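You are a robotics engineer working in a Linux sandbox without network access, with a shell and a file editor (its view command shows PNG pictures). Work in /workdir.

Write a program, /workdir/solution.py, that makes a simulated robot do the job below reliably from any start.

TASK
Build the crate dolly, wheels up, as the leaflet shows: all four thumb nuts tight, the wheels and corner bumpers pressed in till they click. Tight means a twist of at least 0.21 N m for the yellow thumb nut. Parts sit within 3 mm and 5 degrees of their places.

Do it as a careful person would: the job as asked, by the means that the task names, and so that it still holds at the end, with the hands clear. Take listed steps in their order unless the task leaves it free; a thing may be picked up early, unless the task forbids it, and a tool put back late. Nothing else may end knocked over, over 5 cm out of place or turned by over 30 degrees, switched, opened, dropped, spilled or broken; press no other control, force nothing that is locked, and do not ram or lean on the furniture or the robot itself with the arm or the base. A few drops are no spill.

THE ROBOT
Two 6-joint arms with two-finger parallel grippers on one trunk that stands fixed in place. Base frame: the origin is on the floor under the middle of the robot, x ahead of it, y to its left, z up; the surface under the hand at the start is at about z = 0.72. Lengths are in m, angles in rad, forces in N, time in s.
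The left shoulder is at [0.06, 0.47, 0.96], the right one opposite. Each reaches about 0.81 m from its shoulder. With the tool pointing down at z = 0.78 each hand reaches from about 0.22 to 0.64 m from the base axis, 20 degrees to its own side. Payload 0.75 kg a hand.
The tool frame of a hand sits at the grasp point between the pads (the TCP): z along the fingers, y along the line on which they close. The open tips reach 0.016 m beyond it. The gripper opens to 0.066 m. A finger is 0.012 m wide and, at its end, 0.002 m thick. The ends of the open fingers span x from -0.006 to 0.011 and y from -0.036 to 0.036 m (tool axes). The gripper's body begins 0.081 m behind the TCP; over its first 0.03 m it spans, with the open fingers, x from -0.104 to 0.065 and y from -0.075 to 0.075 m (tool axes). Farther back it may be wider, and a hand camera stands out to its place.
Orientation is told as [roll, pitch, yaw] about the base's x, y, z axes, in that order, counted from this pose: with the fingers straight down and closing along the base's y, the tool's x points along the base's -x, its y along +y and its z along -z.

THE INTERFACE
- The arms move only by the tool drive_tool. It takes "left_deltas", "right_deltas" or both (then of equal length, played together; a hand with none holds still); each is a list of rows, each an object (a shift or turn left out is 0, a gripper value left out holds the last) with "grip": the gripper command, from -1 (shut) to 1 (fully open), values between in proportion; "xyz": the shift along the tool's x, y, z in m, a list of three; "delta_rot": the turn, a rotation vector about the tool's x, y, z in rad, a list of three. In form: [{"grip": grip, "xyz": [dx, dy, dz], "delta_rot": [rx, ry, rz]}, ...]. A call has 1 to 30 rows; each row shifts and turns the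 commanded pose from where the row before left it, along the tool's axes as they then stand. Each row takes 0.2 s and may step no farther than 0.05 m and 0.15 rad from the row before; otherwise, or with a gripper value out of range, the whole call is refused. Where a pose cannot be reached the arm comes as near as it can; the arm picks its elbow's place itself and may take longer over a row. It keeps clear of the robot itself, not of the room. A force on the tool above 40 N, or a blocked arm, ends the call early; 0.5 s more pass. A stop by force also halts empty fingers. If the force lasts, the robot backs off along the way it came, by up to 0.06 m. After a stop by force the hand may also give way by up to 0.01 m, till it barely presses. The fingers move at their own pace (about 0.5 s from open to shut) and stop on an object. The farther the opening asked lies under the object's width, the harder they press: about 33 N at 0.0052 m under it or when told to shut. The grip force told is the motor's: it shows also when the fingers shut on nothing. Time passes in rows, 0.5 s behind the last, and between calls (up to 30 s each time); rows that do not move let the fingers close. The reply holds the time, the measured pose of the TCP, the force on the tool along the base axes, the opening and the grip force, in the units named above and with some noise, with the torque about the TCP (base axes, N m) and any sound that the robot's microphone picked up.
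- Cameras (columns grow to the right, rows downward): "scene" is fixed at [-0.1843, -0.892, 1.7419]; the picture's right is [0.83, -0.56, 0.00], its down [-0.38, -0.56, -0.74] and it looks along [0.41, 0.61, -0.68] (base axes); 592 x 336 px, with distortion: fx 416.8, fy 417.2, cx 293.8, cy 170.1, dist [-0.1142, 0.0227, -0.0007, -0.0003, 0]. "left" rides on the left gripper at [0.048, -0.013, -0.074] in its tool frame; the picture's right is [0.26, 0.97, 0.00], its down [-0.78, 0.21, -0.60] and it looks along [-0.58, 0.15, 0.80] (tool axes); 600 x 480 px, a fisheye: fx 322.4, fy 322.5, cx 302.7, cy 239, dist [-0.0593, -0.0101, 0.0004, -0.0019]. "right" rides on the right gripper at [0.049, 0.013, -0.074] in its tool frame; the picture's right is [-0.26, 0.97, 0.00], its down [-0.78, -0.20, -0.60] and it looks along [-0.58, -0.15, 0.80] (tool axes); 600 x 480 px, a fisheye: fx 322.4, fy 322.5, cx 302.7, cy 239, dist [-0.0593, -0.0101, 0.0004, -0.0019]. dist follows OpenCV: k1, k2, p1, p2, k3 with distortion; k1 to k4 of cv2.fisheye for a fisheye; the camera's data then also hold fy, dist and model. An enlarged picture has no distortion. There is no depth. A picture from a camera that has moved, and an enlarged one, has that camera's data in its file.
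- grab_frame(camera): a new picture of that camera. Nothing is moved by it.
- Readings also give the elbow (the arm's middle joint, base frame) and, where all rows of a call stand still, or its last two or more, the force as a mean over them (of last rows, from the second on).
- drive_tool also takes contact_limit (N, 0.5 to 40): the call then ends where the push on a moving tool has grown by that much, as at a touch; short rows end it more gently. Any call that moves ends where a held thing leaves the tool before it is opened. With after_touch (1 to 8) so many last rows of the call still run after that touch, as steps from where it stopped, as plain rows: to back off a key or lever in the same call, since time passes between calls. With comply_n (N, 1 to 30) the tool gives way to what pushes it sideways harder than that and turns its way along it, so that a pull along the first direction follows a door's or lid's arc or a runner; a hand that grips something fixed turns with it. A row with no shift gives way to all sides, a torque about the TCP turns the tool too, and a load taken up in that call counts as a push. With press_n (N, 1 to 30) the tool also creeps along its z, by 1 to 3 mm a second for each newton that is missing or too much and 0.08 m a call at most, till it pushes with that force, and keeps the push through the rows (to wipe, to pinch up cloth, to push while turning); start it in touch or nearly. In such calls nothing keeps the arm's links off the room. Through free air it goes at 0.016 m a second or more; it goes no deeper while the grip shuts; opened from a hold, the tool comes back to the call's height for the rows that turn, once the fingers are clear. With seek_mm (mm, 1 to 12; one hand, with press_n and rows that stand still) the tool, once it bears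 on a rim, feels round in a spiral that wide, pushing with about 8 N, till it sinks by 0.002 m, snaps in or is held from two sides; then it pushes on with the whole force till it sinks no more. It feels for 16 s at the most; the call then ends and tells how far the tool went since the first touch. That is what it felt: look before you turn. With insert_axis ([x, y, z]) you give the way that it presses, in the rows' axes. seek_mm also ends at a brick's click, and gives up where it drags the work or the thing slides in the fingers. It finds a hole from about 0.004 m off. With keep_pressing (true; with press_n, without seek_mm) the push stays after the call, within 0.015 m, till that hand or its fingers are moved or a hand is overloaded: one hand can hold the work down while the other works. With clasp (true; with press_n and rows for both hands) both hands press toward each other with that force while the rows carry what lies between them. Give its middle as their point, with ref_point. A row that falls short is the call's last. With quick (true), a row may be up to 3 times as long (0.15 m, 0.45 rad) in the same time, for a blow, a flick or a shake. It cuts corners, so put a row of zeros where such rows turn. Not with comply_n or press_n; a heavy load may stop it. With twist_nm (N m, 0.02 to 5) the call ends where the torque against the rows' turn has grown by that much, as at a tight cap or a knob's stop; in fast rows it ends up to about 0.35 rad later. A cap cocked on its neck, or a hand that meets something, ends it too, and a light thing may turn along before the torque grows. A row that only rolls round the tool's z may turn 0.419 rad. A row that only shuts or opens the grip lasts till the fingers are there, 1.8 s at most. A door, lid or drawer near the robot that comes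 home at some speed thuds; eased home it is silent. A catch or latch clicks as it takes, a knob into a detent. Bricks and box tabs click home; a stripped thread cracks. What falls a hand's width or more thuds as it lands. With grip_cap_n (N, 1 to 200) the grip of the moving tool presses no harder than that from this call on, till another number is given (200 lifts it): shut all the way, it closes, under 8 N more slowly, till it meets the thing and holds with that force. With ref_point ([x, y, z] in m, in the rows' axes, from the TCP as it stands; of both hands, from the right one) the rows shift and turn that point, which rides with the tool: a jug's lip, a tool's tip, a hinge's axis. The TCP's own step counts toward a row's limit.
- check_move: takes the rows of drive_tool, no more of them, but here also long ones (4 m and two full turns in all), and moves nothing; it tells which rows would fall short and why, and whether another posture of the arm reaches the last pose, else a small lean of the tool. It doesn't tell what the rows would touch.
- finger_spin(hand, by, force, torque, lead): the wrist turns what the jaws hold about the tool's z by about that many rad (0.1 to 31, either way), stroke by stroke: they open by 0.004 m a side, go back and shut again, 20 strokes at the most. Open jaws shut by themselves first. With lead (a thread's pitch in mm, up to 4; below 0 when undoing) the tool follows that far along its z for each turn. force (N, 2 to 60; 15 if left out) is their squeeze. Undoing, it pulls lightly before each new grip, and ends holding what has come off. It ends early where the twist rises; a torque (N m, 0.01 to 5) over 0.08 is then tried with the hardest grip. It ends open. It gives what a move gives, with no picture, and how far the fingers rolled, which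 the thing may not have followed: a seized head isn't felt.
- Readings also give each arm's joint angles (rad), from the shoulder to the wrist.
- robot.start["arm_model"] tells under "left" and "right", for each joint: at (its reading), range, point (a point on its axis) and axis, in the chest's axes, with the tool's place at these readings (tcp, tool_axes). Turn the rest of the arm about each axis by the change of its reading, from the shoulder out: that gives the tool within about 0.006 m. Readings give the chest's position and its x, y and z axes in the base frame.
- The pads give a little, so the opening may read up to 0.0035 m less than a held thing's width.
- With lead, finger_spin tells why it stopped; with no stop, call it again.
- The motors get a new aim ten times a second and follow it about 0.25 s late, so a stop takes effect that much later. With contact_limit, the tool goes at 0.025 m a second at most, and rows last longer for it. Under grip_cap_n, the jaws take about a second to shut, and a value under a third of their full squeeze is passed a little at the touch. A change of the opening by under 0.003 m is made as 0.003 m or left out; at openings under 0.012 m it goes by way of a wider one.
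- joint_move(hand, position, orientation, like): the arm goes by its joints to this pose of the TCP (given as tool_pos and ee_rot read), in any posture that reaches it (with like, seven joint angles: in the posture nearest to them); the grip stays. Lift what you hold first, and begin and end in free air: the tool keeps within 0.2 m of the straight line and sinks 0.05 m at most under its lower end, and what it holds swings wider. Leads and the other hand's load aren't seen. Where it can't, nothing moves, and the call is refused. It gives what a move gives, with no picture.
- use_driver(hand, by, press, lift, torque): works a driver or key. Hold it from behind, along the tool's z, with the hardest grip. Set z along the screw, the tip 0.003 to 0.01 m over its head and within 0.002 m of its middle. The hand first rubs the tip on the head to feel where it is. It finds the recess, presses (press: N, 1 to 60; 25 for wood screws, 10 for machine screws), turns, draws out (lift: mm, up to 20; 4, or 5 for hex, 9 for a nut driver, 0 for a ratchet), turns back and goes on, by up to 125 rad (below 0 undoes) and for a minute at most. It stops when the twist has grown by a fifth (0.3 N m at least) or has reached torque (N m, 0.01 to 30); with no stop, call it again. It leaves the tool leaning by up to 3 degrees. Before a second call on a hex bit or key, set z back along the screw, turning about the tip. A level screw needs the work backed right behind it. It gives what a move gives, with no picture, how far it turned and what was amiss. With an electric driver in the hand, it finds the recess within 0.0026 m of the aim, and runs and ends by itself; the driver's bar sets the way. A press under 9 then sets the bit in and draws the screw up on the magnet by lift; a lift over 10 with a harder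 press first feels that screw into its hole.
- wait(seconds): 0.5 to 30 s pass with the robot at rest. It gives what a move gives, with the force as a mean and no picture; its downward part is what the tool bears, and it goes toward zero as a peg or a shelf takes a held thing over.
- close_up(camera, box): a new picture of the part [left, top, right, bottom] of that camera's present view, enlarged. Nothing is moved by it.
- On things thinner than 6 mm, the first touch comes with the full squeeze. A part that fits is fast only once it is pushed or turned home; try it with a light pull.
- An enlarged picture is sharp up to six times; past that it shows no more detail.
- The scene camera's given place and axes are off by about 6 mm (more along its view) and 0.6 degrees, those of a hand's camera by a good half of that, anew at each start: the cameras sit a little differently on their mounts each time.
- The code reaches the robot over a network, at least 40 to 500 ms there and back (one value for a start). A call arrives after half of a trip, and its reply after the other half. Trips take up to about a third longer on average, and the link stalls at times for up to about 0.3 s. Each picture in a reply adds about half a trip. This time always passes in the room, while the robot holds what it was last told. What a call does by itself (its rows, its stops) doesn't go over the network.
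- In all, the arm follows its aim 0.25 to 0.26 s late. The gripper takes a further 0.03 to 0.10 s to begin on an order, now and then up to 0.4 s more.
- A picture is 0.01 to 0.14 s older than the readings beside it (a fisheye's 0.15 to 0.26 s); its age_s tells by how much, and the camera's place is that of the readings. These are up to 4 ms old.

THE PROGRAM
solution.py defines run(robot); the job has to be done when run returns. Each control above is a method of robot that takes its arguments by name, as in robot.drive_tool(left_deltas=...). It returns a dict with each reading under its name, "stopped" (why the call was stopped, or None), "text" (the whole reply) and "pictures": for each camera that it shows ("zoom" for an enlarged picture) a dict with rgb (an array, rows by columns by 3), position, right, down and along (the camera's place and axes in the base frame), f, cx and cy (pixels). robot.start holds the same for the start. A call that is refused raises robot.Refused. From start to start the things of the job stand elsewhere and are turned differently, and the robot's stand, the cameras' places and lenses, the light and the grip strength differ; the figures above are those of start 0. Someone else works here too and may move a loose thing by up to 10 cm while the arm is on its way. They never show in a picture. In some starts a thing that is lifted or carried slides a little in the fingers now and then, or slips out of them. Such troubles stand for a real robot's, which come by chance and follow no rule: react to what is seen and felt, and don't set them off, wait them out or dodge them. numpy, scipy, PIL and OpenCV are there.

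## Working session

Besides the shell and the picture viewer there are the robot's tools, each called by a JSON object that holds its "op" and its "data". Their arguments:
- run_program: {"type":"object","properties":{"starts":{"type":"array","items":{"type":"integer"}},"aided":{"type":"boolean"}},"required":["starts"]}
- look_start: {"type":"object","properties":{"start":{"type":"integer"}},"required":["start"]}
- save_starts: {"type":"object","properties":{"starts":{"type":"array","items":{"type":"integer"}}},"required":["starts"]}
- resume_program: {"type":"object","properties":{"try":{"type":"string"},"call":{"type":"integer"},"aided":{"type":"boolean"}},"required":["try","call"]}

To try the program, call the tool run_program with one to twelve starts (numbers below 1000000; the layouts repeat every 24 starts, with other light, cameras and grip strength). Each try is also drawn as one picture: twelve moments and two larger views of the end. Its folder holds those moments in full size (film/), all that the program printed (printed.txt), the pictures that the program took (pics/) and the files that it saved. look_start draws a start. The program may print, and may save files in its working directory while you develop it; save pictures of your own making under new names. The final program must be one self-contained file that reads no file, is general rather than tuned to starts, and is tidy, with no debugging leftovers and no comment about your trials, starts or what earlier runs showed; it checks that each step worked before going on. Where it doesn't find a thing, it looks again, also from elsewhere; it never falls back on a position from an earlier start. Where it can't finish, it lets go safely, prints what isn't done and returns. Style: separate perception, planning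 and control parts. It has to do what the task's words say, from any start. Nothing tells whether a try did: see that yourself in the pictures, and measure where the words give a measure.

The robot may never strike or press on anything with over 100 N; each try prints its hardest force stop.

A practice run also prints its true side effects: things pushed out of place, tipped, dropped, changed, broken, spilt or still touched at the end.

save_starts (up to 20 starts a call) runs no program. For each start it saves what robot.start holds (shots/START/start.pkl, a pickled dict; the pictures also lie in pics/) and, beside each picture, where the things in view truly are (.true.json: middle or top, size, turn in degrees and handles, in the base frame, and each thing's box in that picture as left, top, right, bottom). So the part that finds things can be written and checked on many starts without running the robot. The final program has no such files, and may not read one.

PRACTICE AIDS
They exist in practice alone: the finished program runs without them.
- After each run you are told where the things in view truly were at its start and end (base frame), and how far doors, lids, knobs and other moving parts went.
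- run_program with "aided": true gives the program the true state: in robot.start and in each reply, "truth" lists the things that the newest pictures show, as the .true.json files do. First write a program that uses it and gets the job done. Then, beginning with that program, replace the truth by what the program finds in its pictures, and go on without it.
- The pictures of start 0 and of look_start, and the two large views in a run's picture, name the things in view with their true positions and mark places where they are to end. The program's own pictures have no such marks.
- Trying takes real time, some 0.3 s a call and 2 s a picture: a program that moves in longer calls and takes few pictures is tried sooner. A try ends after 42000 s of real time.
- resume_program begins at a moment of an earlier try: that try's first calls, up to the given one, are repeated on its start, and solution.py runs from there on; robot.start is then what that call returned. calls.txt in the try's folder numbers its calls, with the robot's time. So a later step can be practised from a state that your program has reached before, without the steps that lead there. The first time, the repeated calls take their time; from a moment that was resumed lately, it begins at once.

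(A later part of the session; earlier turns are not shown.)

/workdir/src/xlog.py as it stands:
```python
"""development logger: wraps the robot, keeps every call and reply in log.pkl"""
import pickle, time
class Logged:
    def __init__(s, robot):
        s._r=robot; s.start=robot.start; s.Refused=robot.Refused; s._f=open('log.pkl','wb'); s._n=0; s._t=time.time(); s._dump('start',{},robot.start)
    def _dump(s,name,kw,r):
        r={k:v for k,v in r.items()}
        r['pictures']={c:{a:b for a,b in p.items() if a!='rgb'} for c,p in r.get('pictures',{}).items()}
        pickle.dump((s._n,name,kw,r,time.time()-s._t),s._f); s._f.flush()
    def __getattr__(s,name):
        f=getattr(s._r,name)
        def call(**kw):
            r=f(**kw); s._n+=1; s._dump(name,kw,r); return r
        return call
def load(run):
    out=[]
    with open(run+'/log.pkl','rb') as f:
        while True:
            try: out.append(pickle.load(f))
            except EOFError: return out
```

View /workdir/tmp/a.png

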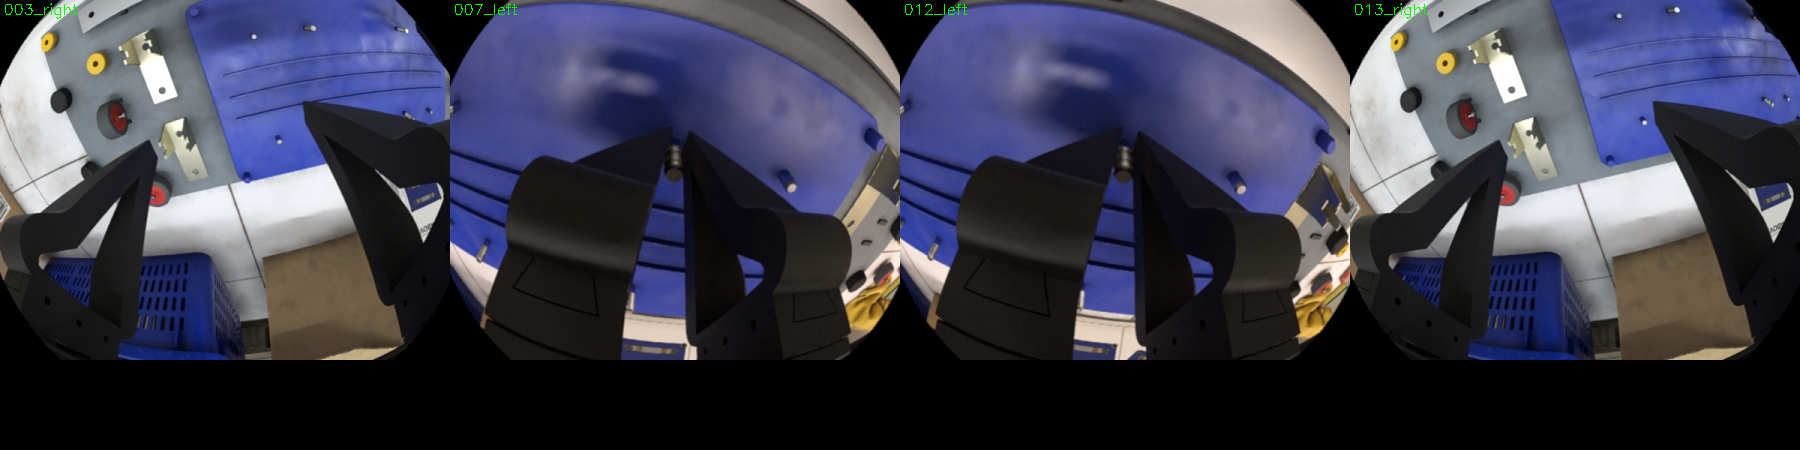

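```bash
cd /workdir; ls; ls src tmp; wc -l src/*.py; cat solution.py
```

```text
pics
runs
shots
solution.py
src
start0
tmp
src:
__pycache__
dev.py
devfit.py
devparts.py
p0_base.py
p1_shape.py
p3_view.py
xlog.py

tmp:
G.pkl
G2.pkl
G3.pkl
a.png
b.png
g1.py
g2.py
g3.py
g4.py
g5.py
g6.py
g7.py
g8.py
mont.py
o0.png
o1.png
o2.png
ortho.py
truth.py
   23 src/dev.py
   62 src/devfit.py
   39 src/devparts.py
   71 src/p0_base.py
  127 src/p1_shape.py
  261 src/p3_view.py
   20 src/xlog.py
  603 total
import sys; sys.path.insert(0,'/workdir/src')
import numpy as np
from xlog import Logged
def run(robot):
    robot=Logged(robot)
    def go(h,p,o):
        robot.joint_move(hand=h,position=p,orientation=o)
    def show(r): print(r['left_tool_pos'],r['left_contact_force'],r['left_width'],r['stopped'])
    go('right',[0.45,-0.2,0.95],[0,0,0])
    go('left',[0.413,0.04,0.84],[0,0,0])
    robot.grab_frame(camera='right')
    show(robot.drive_tool(left_deltas=[{"xyz":[0,0,0.0108]}]*6+[{}]*2))
    show(robot.drive_tool(left_deltas=[{"grip":-1}]))
    robot.grab_frame(camera='left')
    for k in range(3): show(robot.drive_tool(left_deltas=[{"xyz":[0.002,0.001,0]}]*5))
    robot.grab_frame(camera='left')
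    robot.grab_frame(camera='right')
```

```bash
cd /workdir; cat src/p0_base.py src/p1_shape.py src/p3_view.py
```

```text
import math

import cv2
import numpy as np
from scipy.spatial import ConvexHull
from scipy.spatial.transform import Rotation

MM = 0.001
DEG = math.pi / 180
EX, EY, EZ = np.eye(3)


# ======================================================================
# Rigid motions
# ======================================================================

def unit(v):
    v = np.asarray(v, float)
    return v / np.maximum(np.linalg.norm(v, axis=-1, keepdims=True), 1e-12)


def turn(vector):
    return cv2.Rodrigues(np.array(vector, float))[0]


def turn_vector(matrix):
    return Rotation.from_matrix(matrix[:3, :3]).as_rotvec()


def pose(position=(0, 0, 0), axes=None):
    out = np.eye(4)
    out[:3, 3] = position
    if axes is not None:
        out[:3, :3] = axes
    return out


def inverse(frame):
    return pose(-frame[:3, :3].T @ frame[:3, 3], frame[:3, :3].T)


def carry(frame, points):
    return np.asarray(points, float) @ frame[:3, :3].T + frame[:3, 3]


def shifted(frame, shift):
    return pose(frame[:3, 3] + shift, frame[:3, :3])


def twisted(frame, twist, pivot=None):
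    """The frame turned by twist[3:] about the pivot, then shifted by twist[:3]."""
    pivot = frame[:3, 3] if pivot is None else pivot
    spin = turn(twist[3:])
    return pose(pivot + spin @ (frame[:3, 3] - pivot) + twist[:3], spin @ frame[:3, :3])


def twist_between(start, end):
    return np.r_[end[:3, 3] - start[:3, 3], turn_vector(end[:3, :3] @ start[:3, :3].T)]


def angle_between(a, b):
    return math.atan2(np.linalg.norm(np.cross(a, b)), np.dot(a, b))


def turn_onto(a, b):
    """The least rotation that takes direction a to direction b."""
    return turn(unit(np.cross(a, b)) * angle_between(a, b))


def wrapped(angle, period=2 * math.pi):
    return (angle + period / 2) % period - period / 2
from p0_base import *
# ======================================================================
# Shapes: edges to match in pictures, and convex solids
# ======================================================================

class Solid:
    """A convex body, as the planes that bound it."""

    def __init__(self, corners):
        corners = np.asarray(corners, float).reshape(-1, 3)
        planes = ConvexHull(corners).equations
        self.planes = planes[np.unique(planes.round(4), axis=0, return_index=True)[1]]
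        self.centre = (corners.min(0) + corners.max(0)) / 2
        self.radius = np.linalg.norm(corners - self.centre, axis=1).max()

    def hides(self, eye, points, margin):
        """Which points lie behind the body, grown by the margin, as seen from the eye."""
        rays = points - eye
        along = np.clip(rays @ (self.centre - eye) / (rays * rays).sum(1), 0, 1)
        miss = eye + along[:, None] * rays - self.centre
        hidden = (miss * miss).sum(1) < (self.radius + max(margin, 0)) ** 2
        if hidden.any():
            height = self.planes[:, :3] @ eye + self.planes[:, 3] - margin
            slope = rays[hidden] @ self.planes[:, :3].T
            cross = -height / np.where(np.abs(slope) < 1e-12, 1e-12, slope)
            enter = np.where(slope <= -1e-12, cross, 0).max(1)
            leave = np.where(slope > -1e-12, cross, 1).min(1)
            hidden[hidden] = enter < np.minimum(leave, 1)
        return hidden

    def distance(self, points):
        return (points @ self.planes[:, :3].T + self.planes[:, 3]).max(1)


class Shape:
    """Points on the edges of a thing, each with its direction and the two faces that meet there."""

    def __init__(self, step=1.0 * MM):
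        self.step = step
        self.edges = np.zeros((0, 13))
        self.solids = []

    def counts(self, lengths):
        return np.maximum(1, np.round(lengths / self.step)).astype(int)

    def add_edges(self, start, end, face_a, face_b, sharp):
        start, end, face_a, face_b = (
            np.reshape(v, (-1, 3)) for v in np.broadcast_arrays(start, end, face_a, face_b))
        counts = self.counts(np.linalg.norm(end - start, axis=1))
        index = np.repeat(np.arange(len(counts)), counts)
        share = np.concatenate([(np.arange(n) + 0.5) / n for n in counts])[:, None]
        points = start[index] + share * (end - start)[index]
        rows = np.c_[points, unit(end - start)[index], face_a[index], face_b[index],
                     np.full(len(index), float(sharp))]
        self.edges = np.vstack([self.edges, rows])

    def loft(self, rings, sharp_rings, sharp_sides=False, solid=True):
        """A body through closed rings that run anticlockwise about the way from first to last."""
        rings = np.asarray(rings, float)
        following = np.roll(rings, -1, axis=1)
        faces = unit(np.cross(following[:-1] + following[1:] - rings[:-1] - rings[1:],
                              rings[1:] - rings[:-1]))
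        cap = unit(np.cross(rings[0], following[0]).sum(0))
        bands = [-cap, *faces, cap]
        for k, ring in enumerate(rings):
            self.add_edges(ring, following[k], bands[k], bands[k + 1], k in sharp_rings)
        self.add_edges(rings[:-1], rings[1:], np.roll(faces, 1, axis=1), faces, sharp_sides)
        if solid:
            self.solids.append(Solid(rings[:, ::max(1, rings.shape[1] // 16)]))

    def lathe(self, profile, sharp_rings, frame=np.eye(4), solid=True):
        """A round body about z, from (radius, height) pairs."""
        self.loft([carry(frame, circle(r, z)) for r, z in profile], sharp_rings, solid=solid)

    def prism(self, outline, low, high, frame=np.eye(4), solid=True):
        rings = [carry(frame, [(x, y, z) for x, y in outline]) for z in (low, high)]
        self.loft(rings, (0, 1), sharp_sides=True, solid=solid)

    def box(self, low, high):
        outline = [low[:2], (high[0], low[1]), high[:2], (low[0], high[1])]
        self.prism(outline, low[2], high[2])

    def mark(self, radius, frame):
        """A circle on a face: the rim of a hole or the border of a colour."""
        ring = carry(frame, circle(radius, 0))
        self.add_edges(ring, np.roll(ring, -1, axis=0), frame[:3, 2], frame[:3, 2], True)

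    def outline(self, eye):
        """The edge points that face the eye, and their directions."""
        sight = eye - self.edges[:, :3]
        a = (sight * self.edges[:, 6:9]).sum(1) > 0
        b = (sight * self.edges[:, 9:12]).sum(1) > 0
        shown = self.edges[(a != b) | (a & (self.edges[:, 12] > 0))]
        return shown[:, :3], shown[:, 3:6]


def circle(radius, height, count=48):
    angles = np.arange(count) * 2 * math.pi / count
    return np.c_[radius * np.cos(angles), radius * np.sin(angles), np.full(count, height)]


def rounded_rectangle(half_x, half_y, radius, height):
    ring = []
    for k, (sx, sy) in enumerate(((1, 1), (-1, 1), (-1, -1), (1, -1))):
        for angle in (k + np.linspace(0, 1, 8)) * math.pi / 2:
            ring.append((sx * (half_x - radius) + radius * math.cos(angle),
                         sy * (half_y - radius) + radius * math.sin(angle), height))
    return np.array(ring)


class Body:
    """A shape at a pose; the margin grows it where it hides other things."""

    def __init__(self, shape, frame, margin=-0.3 * MM):
        self.shape, self.frame, self.margin = shape, frame, margin

    def hides(self, eye, points):
        back = inverse(self.frame)
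        eye, points = carry(back, eye), carry(back, points)
        hidden = np.zeros(len(points), bool)
        for solid in self.shape.solids:
            hidden |= solid.hides(eye, points, self.margin)
        return hidden

    def distance(self, points):
        local = carry(inverse(self.frame), points)
        return np.min([solid.distance(local) for solid in self.shape.solids], axis=0)
from p0_base import *
from p1_shape import *
# ======================================================================
# Perception: pictures, and fitting shapes to their edges
# ======================================================================

class View:
    """One picture with its lens and the pose of its camera."""

    BINS = 8

    def __init__(self, picture):
        self.rgb = np.asarray(picture["rgb"])
        self.height, self.width = self.rgb.shape[:2]
        self.model = picture.get("model") if picture.get("dist") is not None else None
        self.dist = picture.get("dist")
        self.focal = np.array([picture["f"], picture.get("fy", picture["f"])], float)
        self.centre = np.array([picture["cx"], picture["cy"]], float) + PIXEL_ORIGIN
        axes = np.array([picture["right"], picture["down"], picture["along"]], float).T
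        self.frame = pose(picture["position"], Rotation.from_matrix(axes).as_matrix())
        self.blockers = []
        self.tone = cv2.GaussianBlur(np.log(self.rgb.astype(np.float32) + 20), (0, 0), 0.8)
        self._maps = {}

    @property
    def eye(self):
        return self.frame[:3, 3]

    def project(self, points):
        local = (np.asarray(points, float) - self.eye) @ self.frame[:3, :3]
        if self.model == "fisheye":
            off_axis = np.maximum(np.hypot(local[..., 0], local[..., 1]), 1e-9)
            angle = np.minimum(np.arctan2(off_axis, local[..., 2]), 1.5)
            flat = local[..., :2] * (self._fisheye(angle) / off_axis)[..., None]
        else:
            flat = local[..., :2] / np.maximum(local[..., 2:], 1e-4)
            if self.model:
                flat = self._radial(flat)
        return flat * self.focal + self.centre

    def _fisheye(self, angle):
        return angle * np.polyval([*self.dist[::-1], 1], angle * angle)

    def _radial(self, flat):
        k1, k2, p1, p2, k3 = self.dist
        x, y = flat[..., 0], flat[..., 1]
        square = np.minimum(x * x + y * y, 1.5)
        gain = np.polyval([k3, k2, k1, 1], square)
        return np.stack([x * gain + 2 * p1 * x * y + p2 * (square + 2 * x * x),
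                         y * gain + 2 * p2 * x * y + p1 * (square + 2 * y * y)], -1)

    def rays(self, pixels):
        flat = (np.asarray(pixels, float) - self.centre) / self.focal
        if self.model == "fisheye":
            radius = np.maximum(np.linalg.norm(flat, axis=-1), 1e-9)
            angles = np.linspace(0, 1.4, 300)
            angle = np.interp(radius, self._fisheye(angles), angles)
            flat = flat * (np.tan(angle) / radius)[..., None]
        elif self.model:
            bent = flat
            for _ in range(8):
                flat = flat + bent - self._radial(flat)
        local = np.concatenate([flat, np.ones_like(flat[..., :1])], -1)
        return unit(local) @ self.frame[:3, :3].T

    def on_level(self, pixels, height):
        rays = self.rays(pixels)
        return self.eye + rays * ((height - self.eye[2]) / np.minimum(rays[..., 2:], -1e-3))

    def contains(self, pixels, border=3):
        inside = ((pixels[..., 0] > border) & (pixels[..., 0] < self.width - 1 - border)
                  & (pixels[..., 1] > border) & (pixels[..., 1] < self.height - 1 - border))
        if self.model == "fisheye":
            inside &= np.linalg.norm(pixels - self.centre, axis=-1) < 0.49 * self.width
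        return inside

    def sees(self, points, bodies=()):
        seen = self.contains(self.project(points))
        for body in (*self.blockers, *bodies):
            if seen.any():
                seen[seen] = ~body.hides(self.eye, points[seen])
        return seen

    def sample(self, image, pixels):
        grid = np.asarray(pixels, np.float32).reshape(len(pixels), -1, 2)
        values = cv2.remap(image, grid, None, cv2.INTER_LINEAR, borderMode=cv2.BORDER_REPLICATE)
        return values.reshape(*np.shape(pixels)[:-1], -1)

    def edge_maps(self, blur):
        """How near each pixel is to an edge, for each direction of the edge's normal."""
        if not self._maps:
            dx = cv2.Sobel(self.tone, cv2.CV_32F, 1, 0) / 8
            dy = cv2.Sobel(self.tone, cv2.CV_32F, 0, 1) / 8
            xx, xy, yy = (dx * dx).mean(2), (dx * dy).mean(2), (dy * dy).mean(2)
            size = np.sqrt(np.hypot(xx - yy, 2 * xy))
            peak = cv2.dilate(size, np.ones((3, 3), np.uint8))
            strength = edge_strength(size) * (size > 0.75 * peak)
            angle = np.arctan2(2 * xy, xx - yy)
            self._maps[0] = [
                strength * np.clip(2 * np.cos(angle - 2 * math.pi * k / self.BINS) - 1, 0, 1)
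                for k in range(self.BINS)]
        if blur not in self._maps:
            disc = cv2.getStructuringElement(cv2.MORPH_ELLIPSE, (2 * (blur // 2) + 1,) * 2)
            maps = np.array([cv2.GaussianBlur(cv2.dilate(m, disc), (0, 0), 0.6 * blur)
                             for m in self._maps[0]])
            maps[:, [0, -1], :] = maps[:, :, [0, -1]] = 0
            self._maps[blur] = maps
        return self._maps[blur]


PIXEL_ORIGIN = 0.0


def edge_strength(gradient):
    """0 for the grain of a picture, towards 1 for a plain edge."""
    square = np.maximum(gradient - 0.006, 0) ** 2
    return square / (square + 0.022 ** 2)


class Outline:
    """The edge points of some bodies that a view shows, spread evenly over the picture."""

    def __init__(self, view, bodies, others=(), spacing=4.0):
        self.view = view
        points, tangents = [], []
        for body in bodies:
            local, direction = body.shape.outline(carry(inverse(body.frame), view.eye))
            points.append(carry(body.frame, local))
            tangents.append(direction @ body.frame[:3, :3].T)
        points, tangents = np.vstack(points), np.vstack(tangents)
        pixels = view.project(points)
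        keep = view.contains(pixels)
        keep &= np.linalg.norm(np.cross(tangents, unit(points - view.eye)), axis=1) > 0.25
        points, tangents, pixels = points[keep], tangents[keep], pixels[keep]
        keep = np.flatnonzero(view.sees(points, (*bodies, *others)))
        cells = (pixels[keep] // spacing).astype(int) @ (1, 4096)
        keep = keep[np.unique(cells, return_index=True)[1]]
        self.points, self.tangents, self.pixels = points[keep], tangents[keep], pixels[keep]
        along = unit(view.project(self.points + 0.1 * MM * self.tangents) - self.pixels)
        self.normals = along[:, ::-1] * (1, -1)

    def __len__(self):
        return len(self.points)

    def flow(self, pivot):
        """Pixels moved by each point per unit of twist about the pivot: (points, 2, 6)."""
        step = 0.05 * MM
        shift = np.stack([self.view.project(self.points + step * axis) - self.pixels
                          for axis in np.eye(3)], -1) / step
        spin = np.cross((self.points - pivot)[:, None, :], shift)
        return np.concatenate([shift, spin], -1)

    def edges_found(self, reach):
        """Offsets and strengths of the picture's edges along each point's normal."""
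        steps = np.arange(-reach - 2, reach + 3, dtype=float)
        across = self.pixels[:, None, :] + steps[None, :, None] * self.normals[:, None, :]
        along = self.normals[:, None, ::-1] * (1, -1)
        left, middle, right = (self.view.sample(self.view.tone, across + k * along)
                               for k in (-1.3, 0, 1.3))
        profile = (left + middle + right) / 3
        normal = np.sqrt(((profile[:, 2:] - profile[:, :-2]) ** 2).mean(2)) / 2
        sideways = np.sqrt(((right - left) ** 2).mean(2))[:, 2:-2] / 2.6
        before, here, after = normal[:, :-2], normal[:, 1:-1], normal[:, 2:]
        peak = (here >= before) & (here > after) & (sideways < 0.6 * here)
        offsets = steps[2:-2] + 0.5 * (before - after) / np.minimum(before - 2 * here + after, -1e-9)
        return np.where(peak, offsets, 0), np.where(peak, edge_strength(here), 0)


class Fit:
    """A fitted motion, how much of the outline bears it out, and how sure it is."""

    def __init__(self, motion, support, count, covariance):
        self.motion, self.support, self.count, self.covariance = motion, support, count, covariance


def moved_bodies(bodies, motion):
    return [Body(b.shape, motion @ b.frame, b.margin) for b in bodies]


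def search_motion(views, bodies, others, pivot, spread, keep=3):
    """Twists that bring the outlines roughly onto edges, best first: a shrinking random search."""
    random = np.random.default_rng(0)
    sets = []
    for view in views:
        outline = Outline(view, bodies, others, spacing=6.0)
        if len(outline):
            pick = random.permutation(len(outline))[:300]
            angle = np.arctan2(outline.normals[pick, 1], outline.normals[pick, 0])
            bins = np.round(angle / math.pi * View.BINS).astype(int) % View.BINS
            flow = (outline.flow(pivot)[pick] @ spread).astype(np.float32)
            sets.append((view, outline.pixels[pick].astype(np.float32), bins, flow))
    if not sets:
        return [np.zeros(6)]
    flows = np.vstack([s[3] for s in sets]).reshape(-1, 6).astype(float)
    gains, modes = np.linalg.eigh(2 * flows.T @ flows / len(flows))
    gains = np.sqrt(np.maximum(gains, 1e-9))

    def score(trials, blur):
        total = 0
        for view, pixels, bins, flow in sets:
            moved = pixels + (trials.astype(np.float32) @ flow.reshape(-1, 6).T).reshape(len(trials), -1, 2)
            columns = np.clip(moved[..., 0] + 0.5, 0, view.width - 1).astype(np.int32)
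            rows = np.clip(moved[..., 1] + 0.5, 0, view.height - 1).astype(np.int32)
            total = total + view.edge_maps(blur)[bins, rows, columns].sum(1)
        return total * 2 / len(flows) - 0.004 * (trials * trials).sum(1)

    def distinct(trials, scores, apart, count):
        scaled, chosen = trials @ modes * gains, []
        scores = scores.copy()
        while len(chosen) < count and scores.max() > -np.inf:
            chosen.append(scores.argmax())
            scores[np.linalg.norm(scaled - scaled[chosen[-1]], axis=1) < apart] = -np.inf
        return trials[chosen]

    blurs = [b for b in (16, 8, 4) if b < 0.8 * gains.max()] + [2]
    trials = np.vstack([np.zeros(6), 1.2 * random.standard_normal((4000, 6))])
    for blur in blurs:
        trials = distinct(trials, score(trials, blur), blur, 16)
        for size in (1.0, 0.7, 0.4):
            steps = random.standard_normal((len(trials), 40, 6)) * np.minimum(size * blur / gains, 0.6)
            steps[:, 0] = 0
            near = trials[:, None] + steps @ modes.T
            best = score(near.reshape(-1, 6), blur).reshape(len(trials), -1).argmax(1)
            trials = near[np.arange(len(trials)), best]
    return list(distinct(trials, score(trials, 2), 3, keep) @ spread.T)


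def refine_motion(views, bodies, others, pivot, spread, twist, widths=(4.0, 2.0, 1.0)):
    """Least squares on the nearest edges, with the spread as the prior."""
    prior = np.linalg.inv(spread @ spread.T)
    information, support, count = prior, 0.0, 0
    for width in widths:
        motion = twisted(np.eye(4), twist, pivot)
        outlines = [Outline(view, moved_bodies(bodies, motion), others) for view in views]
        outlines = [o for o in outlines if len(o)]
        if not outlines:
            break
        rates = np.vstack([np.einsum("ni,nij->nj", o.normals, o.flow(pivot + twist[:3]))
                           for o in outlines])
        found = [o.edges_found(int(2.5 * width) + 1) for o in outlines]
        offsets, strengths = np.vstack([f[0] for f in found]), np.vstack([f[1] for f in found])
        rows, step = np.arange(len(rates)), np.zeros(6)
        for scale in np.geomspace(width, max(0.5 * width, 0.7), 5):
            misses = offsets - (rates @ step)[:, None]
            weights = strengths / (1 + (misses / (1.5 * scale)) ** 2) ** 2
            best = weights.argmax(1)
            weight, miss = weights[rows, best], misses[rows, best]
            weighted = rates * weight[:, None] / (1.5 * scale) ** 2
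            information = prior + weighted.T @ rates
            step = step + np.linalg.solve(information, weighted.T @ miss - prior @ (twist + step))
        twist = np.r_[twist[:3] + step[:3], turn_vector(turn(step[3:]) @ turn(twist[3:]))]
        support, count = float(weight.mean()), len(weight)
    return Fit(twisted(np.eye(4), twist, pivot), support, count, np.linalg.inv(information))


def fit_bodies(views, bodies, pivot, spread, others=(), search=True):
    """The rigid motion of the bodies that lays their outlines on the edges in the views."""
    spread = np.diag(spread) if np.ndim(spread) == 1 else spread
    starts = search_motion(views, bodies, others, pivot, spread) if search else [np.zeros(6)]
    fits = [refine_motion(views, bodies, others, pivot, spread, twist) for twist in starts]
    return max(fits, key=lambda fit: fit.support)
```

```bash
cd /workdir; cat src/xlog.py src/dev.py src/devfit.py src/devparts.py tmp/mont.py tmp/truth.py
```

```text
"""development logger: wraps the robot, keeps every call and reply in log.pkl"""
import pickle, time
class Logged:
    def __init__(s, robot):
        s._r=robot; s.start=robot.start; s.Refused=robot.Refused; s._f=open('log.pkl','wb'); s._n=0; s._t=time.time(); s._dump('start',{},robot.start)
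    def _dump(s,name,kw,r):
        r={k:v for k,v in r.items()}
        r['pictures']={c:{a:b for a,b in p.items() if a!='rgb'} for c,p in r.get('pictures',{}).items()}
        pickle.dump((s._n,name,kw,r,time.time()-s._t),s._f); s._f.flush()
    def __getattr__(s,name):
        f=getattr(s._r,name)
        def call(**kw):
            r=f(**kw); s._n+=1; s._dump(name,kw,r); return r
        return call
def load(run):
    out=[]
    with open(run+'/log.pkl','rb') as f:
        while True:
            try: out.append(pickle.load(f))
            except EOFError: return out
import json,glob,cv2,numpy as np,sys
from p0_base import *
from p1_shape import *
from p3_view import *
def rundir(r): return sorted(glob.glob(f'/workdir/runs/{r}*'))[0]
def picture(r,n,cam='*'):
    f=glob.glob(f'{rundir(r)}/pics/{n:03d}_{cam}.png')[0]
    p=json.load(open(f[:-4]+'.json')); p['rgb']=cv2.imread(f)[:,:,::-1].copy(); return p
def overlay(view,bodies,others=(),scale=1.0,box=None,gamma=0.75,spacing=3):
    im=(255*(view.rgb[:,:,::-1]/255.)**gamma).astype(np.uint8)
    x0,y0=(box[0],box[1]) if box else (0,0)
    if box: im=im[box[1]:box[3],box[0]:box[2]]
    im=cv2.resize(im,None,fx=scale,fy=scale,interpolation=cv2.INTER_CUBIC)
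    if bodies:
        o=Outline(view,bodies,others,spacing=spacing)
        if len(o):
            off,st=o.edges_found(3); w=(st/(1+(off/1.05)**2)**2).max(1)
            for p,ww in zip(o.pixels,w):
                q=((p-(x0,y0)+0.5)*scale-0.5)*16
                cv2.circle(im,(int(q[0]),int(q[1])),12,(0,255,0) if ww>0.3 else (0,0,255),-1,cv2.LINE_AA,4)
    return im
sys.path.insert(0,'/workdir/tmp')
from mont import montage
"""development only: bundle fit of shape parameters and poses"""
from dev import *
import copy
class Memo:
    def __init__(s): s.rec=[]; s.i=0; s.replay=False
    def cls(s,solids):
        memo=s
        class S(Shape):
            def counts(self,lengths):
                if memo.replay: memo.i+=1; return memo.rec[memo.i-1]
                c=Shape.counts(self,lengths); memo.rec.append(c); return c
            def loft(self,*a,**k):
                if memo.replay: k['solid']=False
                return Shape.loft(self,*a,**k)
        return S
def bundle(builders,G,free,obs,widths=(4,3,2,1.5,1,1),sig=3*MM,verbose=True):
    """builders: name->f(G,S). obs: list of dict(views=[..], parts=[(name,frame)], others=[Body], pivot, spread(6)); each obs has own rigid motion 'M'"""
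    G=dict(G); G0=dict(G)
    for o in obs: o.setdefault('M',np.eye(4))
    for width in widths:
        shapes={}; dsh={}
        for nm,b in builders.items():
            m=Memo(); shapes[nm]=b(G,m.cls(True)); m.replay=True; d=[]
            for k in free:
                m.i=0; g=dict(G); g[k]+=1e-5; d.append((b(g,m.cls(False)).edges[:,:3]-shapes[nm].edges[:,:3])/1e-5)
            dsh[nm]=np.stack(d,-1)
        from scipy.spatial import cKDTree
        trees={nm:cKDTree(s.edges[:,:3]) for nm,s in shapes.items()}
        rows=[];offs=[];sts=[]; n=len(free)+6*len(obs); own=[]
        for j,o in enumerate(obs):
            bodies=[Body(shapes[nm],o['M']@F) for nm,F in o['parts']]; o['bodies']=bodies
            for v in o['views']:
                for (nm,F),b in zip(o['parts'],bodies):
                    ol=Outline(v,[b],[x for x in bodies if x is not b]+list(o.get('others',[])),spacing=3)
                    if not len(ol): continue
                    fl=np.einsum('ni,nij->nj',ol.normals,ol.flow(o['pivot']))
                    idx=trees[nm].query(carry(inverse(b.frame),ol.points))[1]
                    R=np.zeros((len(ol),n)); R[:,:len(free)]=np.einsum('ni,nik->nk',fl[:,:3]@b.frame[:3,:3],dsh[nm][idx]); R[:,len(free)+6*j:len(free)+6*j+6]=fl
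                    a,s=ol.edges_found(int(2.5*width)+1); rows.append(R); offs.append(a); sts.append(s*(1 if v.model is None else 0.7)); own+= [j]*len(ol)
        R=np.vstack(rows);A=np.vstack(offs);S=np.vstack(sts); own=np.array(own)
        pri=np.r_[[1/sig**2]*len(free),np.concatenate([1/np.array(o['spread'])**2 for o in obs])]
        cur=np.r_[[G[k]-G0[k] for k in free],np.concatenate([np.r_[carry(o['M'],o['pivot'])-o['pivot'],turn_vector(o['M'])] for o in obs])]
        step=np.zeros(n); ar=np.arange(len(R))
        for sc in np.geomspace(width,max(.5*width,.6),6):
            mi=A-(R@step)[:,None]; W=S/(1+(mi/(1.5*sc))**2)**2; b=W.argmax(1); w=W[ar,b]; m=mi[ar,b]
            Wr=R*w[:,None]/(1.5*sc)**2; H=np.diag(pri)+Wr.T@R
            step+=np.linalg.solve(H,Wr.T@m-pri*(cur+step))
        for i,k in enumerate(free): G[k]+=step[i]
        for j,o in enumerate(obs):
            o['M']=twisted(np.eye(4),step[len(free)+6*j:len(free)+6*j+6],o['pivot'])@o['M']; o['support']=w[own==j].mean() if (own==j).any() else 0
    sd=np.sqrt(np.diag(np.linalg.inv(H)))
    if verbose:
        print(' '.join('%s=%.2f(%.2f)'%(k,G[k]/MM,sd[i]/MM) for i,k in enumerate(free))); print('support',' '.join('%.2f'%o['support'] for o in obs[-16:]), 'rms',np.sqrt((w*m*m).sum()/w.sum()))
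    shapes={nm:b(G,Shape) for nm,b in builders.items()}
    for o in obs: o['bodies']=[Body(shapes[nm],o['M']@F) for nm,F in o['parts']]
    return G
DOWN=np.diag([-1.,1,-1])
def toolpose(r,h): return pose(r[h+'_tool_pos'],Rotation.from_euler('xyz',r[h+'_ee_rot']).as_matrix()@DOWN)
def mount(h):
    s=1 if h=='left' else -1
    A=np.array([[0.256*s,0.9667,0],[-0.7762,0.2052*s,-0.5962],[-0.5763,0.153*s,0.8028]]).T
    return pose((0.049,-0.0128*s,-0.074),Rotation.from_matrix(A).as_matrix())
from devfit import *
def finger(sg):
    s=Shape()
    def ring(x0,x1,y,t,z):
        r=np.array([(x0,y,z),(x1,y,z),(x1,t,z),(x0,t,z)])*MM
        return r if sg>0 else (r*(1,-1,1))[::-1]
    s.loft([ring(-18,20.2,4.8,23.3,-35),ring(0.2,10,-0.1,1.8,15.7)],())
    s.edges=s.edges[s.edges[:,2]>-0.0349]
    s.solids.append(Solid([ring(-18,20.2,4.8,23.3,-35),ring(-29,24,7,34,-64)]))
    s.solids.append(Solid([ring(15,22,4.5,27,-38),ring(15,29,6,34,-48),ring(15,29,7,34,-64)]))
    return s
FP,FM=finger(1),finger(-1)
def hand(T,w,margin=1.2*MM): return [Body(FP,T@pose((0,w/2,0)),margin),Body(FM,T@pose((0,-w/2,0)),margin)]
def deck(g,S=Shape):
    s=S(); F=pose((g['X'],g['Y'],g['Z']))
    hx,hy,r,c,t=g['hx'],g['hy'],g['r'],g['c'],g['t']
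    s.loft([rounded_rectangle(hx,hy,r,-t),rounded_rectangle(hx,hy,r,-c),rounded_rectangle(hx-c,hy-c,r-c,0)],(0,))
    for x in (-g['ribx'],0,g['ribx']): s.box((x-g['ribw'],-g['ribl'],0),(x+g['ribw'],g['ribl'],g['ribh']))
    for sx in (-1,1):
        for sy in (-1,1):
            for nm in ('stud','pin','peg'):
                R,h,ch=g[nm+'r'],g[nm+'h'],g[nm+'c']
                s.lathe([(R,0),(R,h-ch),(R-ch,h)],(2,),pose((sx*g['pegx' if nm=='peg' else 'row'],sy*g[nm+'y'],0)))
    s.edges[:,:3]+=F[:3,3]
    for so in s.solids: so.planes[:,3]-=so.planes[:,:3]@F[:3,3]; so.centre=so.centre+F[:3,3]
    return s
def brace(g,S=Shape):
    s=S(); s.box((-.02,-.155,-.004),(.02,.155,.004))
    for y in (-g['piny'],-g['study'],g['study'],g['piny']): s.mark(g['bhole'],pose((0,y,.004)))
    return s
def mat(g,S=Shape):
    s=S(); s.box((g['mx0'],g['my0'],.720),(g['mx1'],g['my1'],.726)); return s
G={k:v*MM for k,v in dict(X=477,Y=-30,Z=744,hx=125,hy=200,r=16,c=1.5,t=12,ribx=24,ribw=1.5,ribl=178,ribh=3,row=67,studr=4,studh=28,studc=1,study=72,pinr=4,pinh=12,pinc=1,piny=136,pegr=6,pegh=14,pegc=1,pegx=111,pegy=187,bhole=4.5,mx0=268,mx1=605,my0=-450,my1=390).items()}
def station(run,ns,h,w=.0659,cal=None):
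    vs=[View(picture(run,n)) for n in ns]
    T=vs[0].frame@inverse(mount(h))
    if cal is None: cal=fit_bodies(vs[:2],hand(T,w,-.3*MM),vs[0].eye,np.array([.003]*3+[.004]*3)).motion
    for v in vs: v.blockers=hand(cal@T,w)
    return vs
import sys,cv2,glob,numpy as np,os
def montage(fs,out,cols=4,size=400,labels=None):
    ims=[]
    for k,f in enumerate(fs):
        i=cv2.imread(f) if isinstance(f,str) else f
        s=size/max(i.shape[:2]); i=cv2.resize(i,None,fx=s,fy=s,interpolation=cv2.INTER_AREA if s<1 else cv2.INTER_CUBIC)
        o=np.zeros((size,size,3),np.uint8); o[:i.shape[0],:i.shape[1]]=i[:size,:size]
        lab=labels[k] if labels else (os.path.basename(f)[:-4] if isinstance(f,str) else str(k))
        cv2.putText(o,lab,(3,14),0,0.5,(0,255,0),1); ims.append(o)
    while len(ims)%cols: ims.append(np.zeros_like(ims[0]))
    cv2.imwrite(out,np.vstack([np.hstack(ims[i:i+cols]) for i in range(0,len(ims),cols)]))
if __name__=='__main__':
    run=glob.glob(f'/workdir/runs/{sys.argv[1]}*')[0]
    ns=[]
    for a in sys.argv[4:]:
        ns+= list(range(int(a.split('-')[0]),int(a.split('-')[1])+1)) if '-' in a else [int(a)]
    fs=[f for n in ns for f in sorted(glob.glob(f'{run}/pics/{n:03d}_*.png'))]
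    montage(fs,'/workdir/tmp/a.png',int(sys.argv[2]),int(sys.argv[3]))
import json,glob,pickle
def truth(s):
    T={}
    for f in glob.glob(f'/workdir/shots/{s}/pics/*.true.json'):
        for t in json.load(open(f))['things']:
            T[(t['name'],tuple(t['centre']))]=t
    return [T[k] for k in sorted(T)]
if __name__=='__main__':
    names=set()
    for s in range(24):
        T=truth(s)
        print('---',s,len(T))
        for n in sorted({t['name'] for t in T}):
            names.add(n)
            print('  ',n[:14],' | '.join('%d,%d,%d y%d%s'%(t['centre'][0]*1000+.5,round(t['centre'][1]*1000),round(t['centre'][2]*1000),t['yaw'],' T%d'%t['tilt'] if t['tilt'] else '') for t in T if t['name']==n))
    print(names)
```

```bash
cd /workdir; ls runs runs/008* runs/006* | head -60; python3 - <<'E'
import json,glob
f=glob.glob('/workdir/shots/0/pics/*scene*.true.json')[0]
print(open(f).read()[:1500])
E
```

```text
runs:
002_start1
004_start0
005_start0
006_start0
007_start0
008_start0

runs/006_start0:
calls.txt
film
film.png
log.pkl
pics
printed.txt
solution.py

runs/008_start0:
calls.txt
film
film.png
log.pkl
pics
printed.txt
solution.py
{"time_s": 0.0, "things": [{"name": "dolly brace", "centre": [0.307, 0.142, 0.74], "size": [0.31, 0.04, 0.008], "yaw": -90.0, "tilt": 0, "foot_top_z": [0.736, 0.744], "box": [223, 139, 264, 191]}, {"name": "dolly brace", "centre": [0.307, -0.202, 0.74], "size": [0.31, 0.04, 0.008], "yaw": -90.0, "tilt": 0, "foot_top_z": [0.736, 0.744], "box": [292, 206, 337, 262]}, {"name": "wheel fork", "centre": [0.415, 0.228, 0.747], "size": [0.033, 0.097, 0.042], "yaw": -90.0, "tilt": 0, "foot_top_z": [0.726, 0.768], "box": [248, 135, 273, 151]}, {"name": "wheel fork", "centre": [0.542, 0.228, 0.747], "size": [0.033, 0.097, 0.042], "yaw": -90.0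, "tilt": 0, "foot_top_z": [0.726, 0.768], "box": [276, 123, 300, 138]}, {"name": "wheel fork", "centre": [0.415, -0.288, 0.747], "size": [0.033, 0.097, 0.042], "yaw": -90.0, "tilt": 0, "foot_top_z": [0.726, 0.768], "box": [330, 220, 361, 240]}, {"name": "wheel fork", "centre": [0.542, -0.288, 0.747], "size": [0.033, 0.097, 0.042], "yaw": -90.0, "tilt": 0, "foot_top_z": [0.726, 0.768], "box": [361, 203, 390, 221]}, {"name": "yellow thumb nut", "centre": [0.249, 0.135, 0.728], "size": [0.03, 0.03, 0.016], "yaw": 79.0, "tilt": 0, "foot_top_z": [0.72, 0.736], "box": [230, 169, 238, 177]}, {"name": "dolly wheel", "centre": [0.541, 0.473, 0.739], "size": [0.038, 0.05, 0.05], "yaw": 72.0, "tilt": 90, "foot_top_z": [0.72, 0.758], "box": [252, 96, 262, 106]}, {"name": "corner bumper", "centre": [0.436, 0.355, 0.736], "size": [0.036, 0.036, 0.021], "yaw": -7
```

View /workdir/start0/pics/000_scene.png

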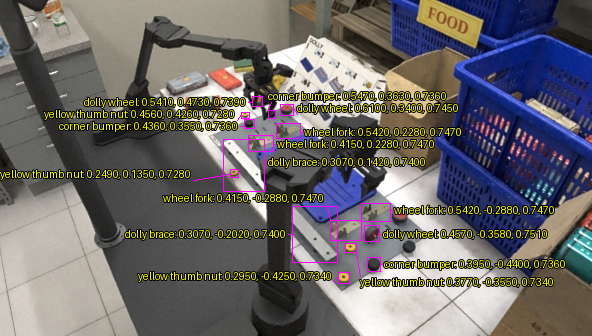

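```bash
cd /workdir; python3 tmp/mont.py 006 4 450 47 48 53 64 81 82 87 88 93 94 99 100 104 105 58 4
```

```text
(no output)
```

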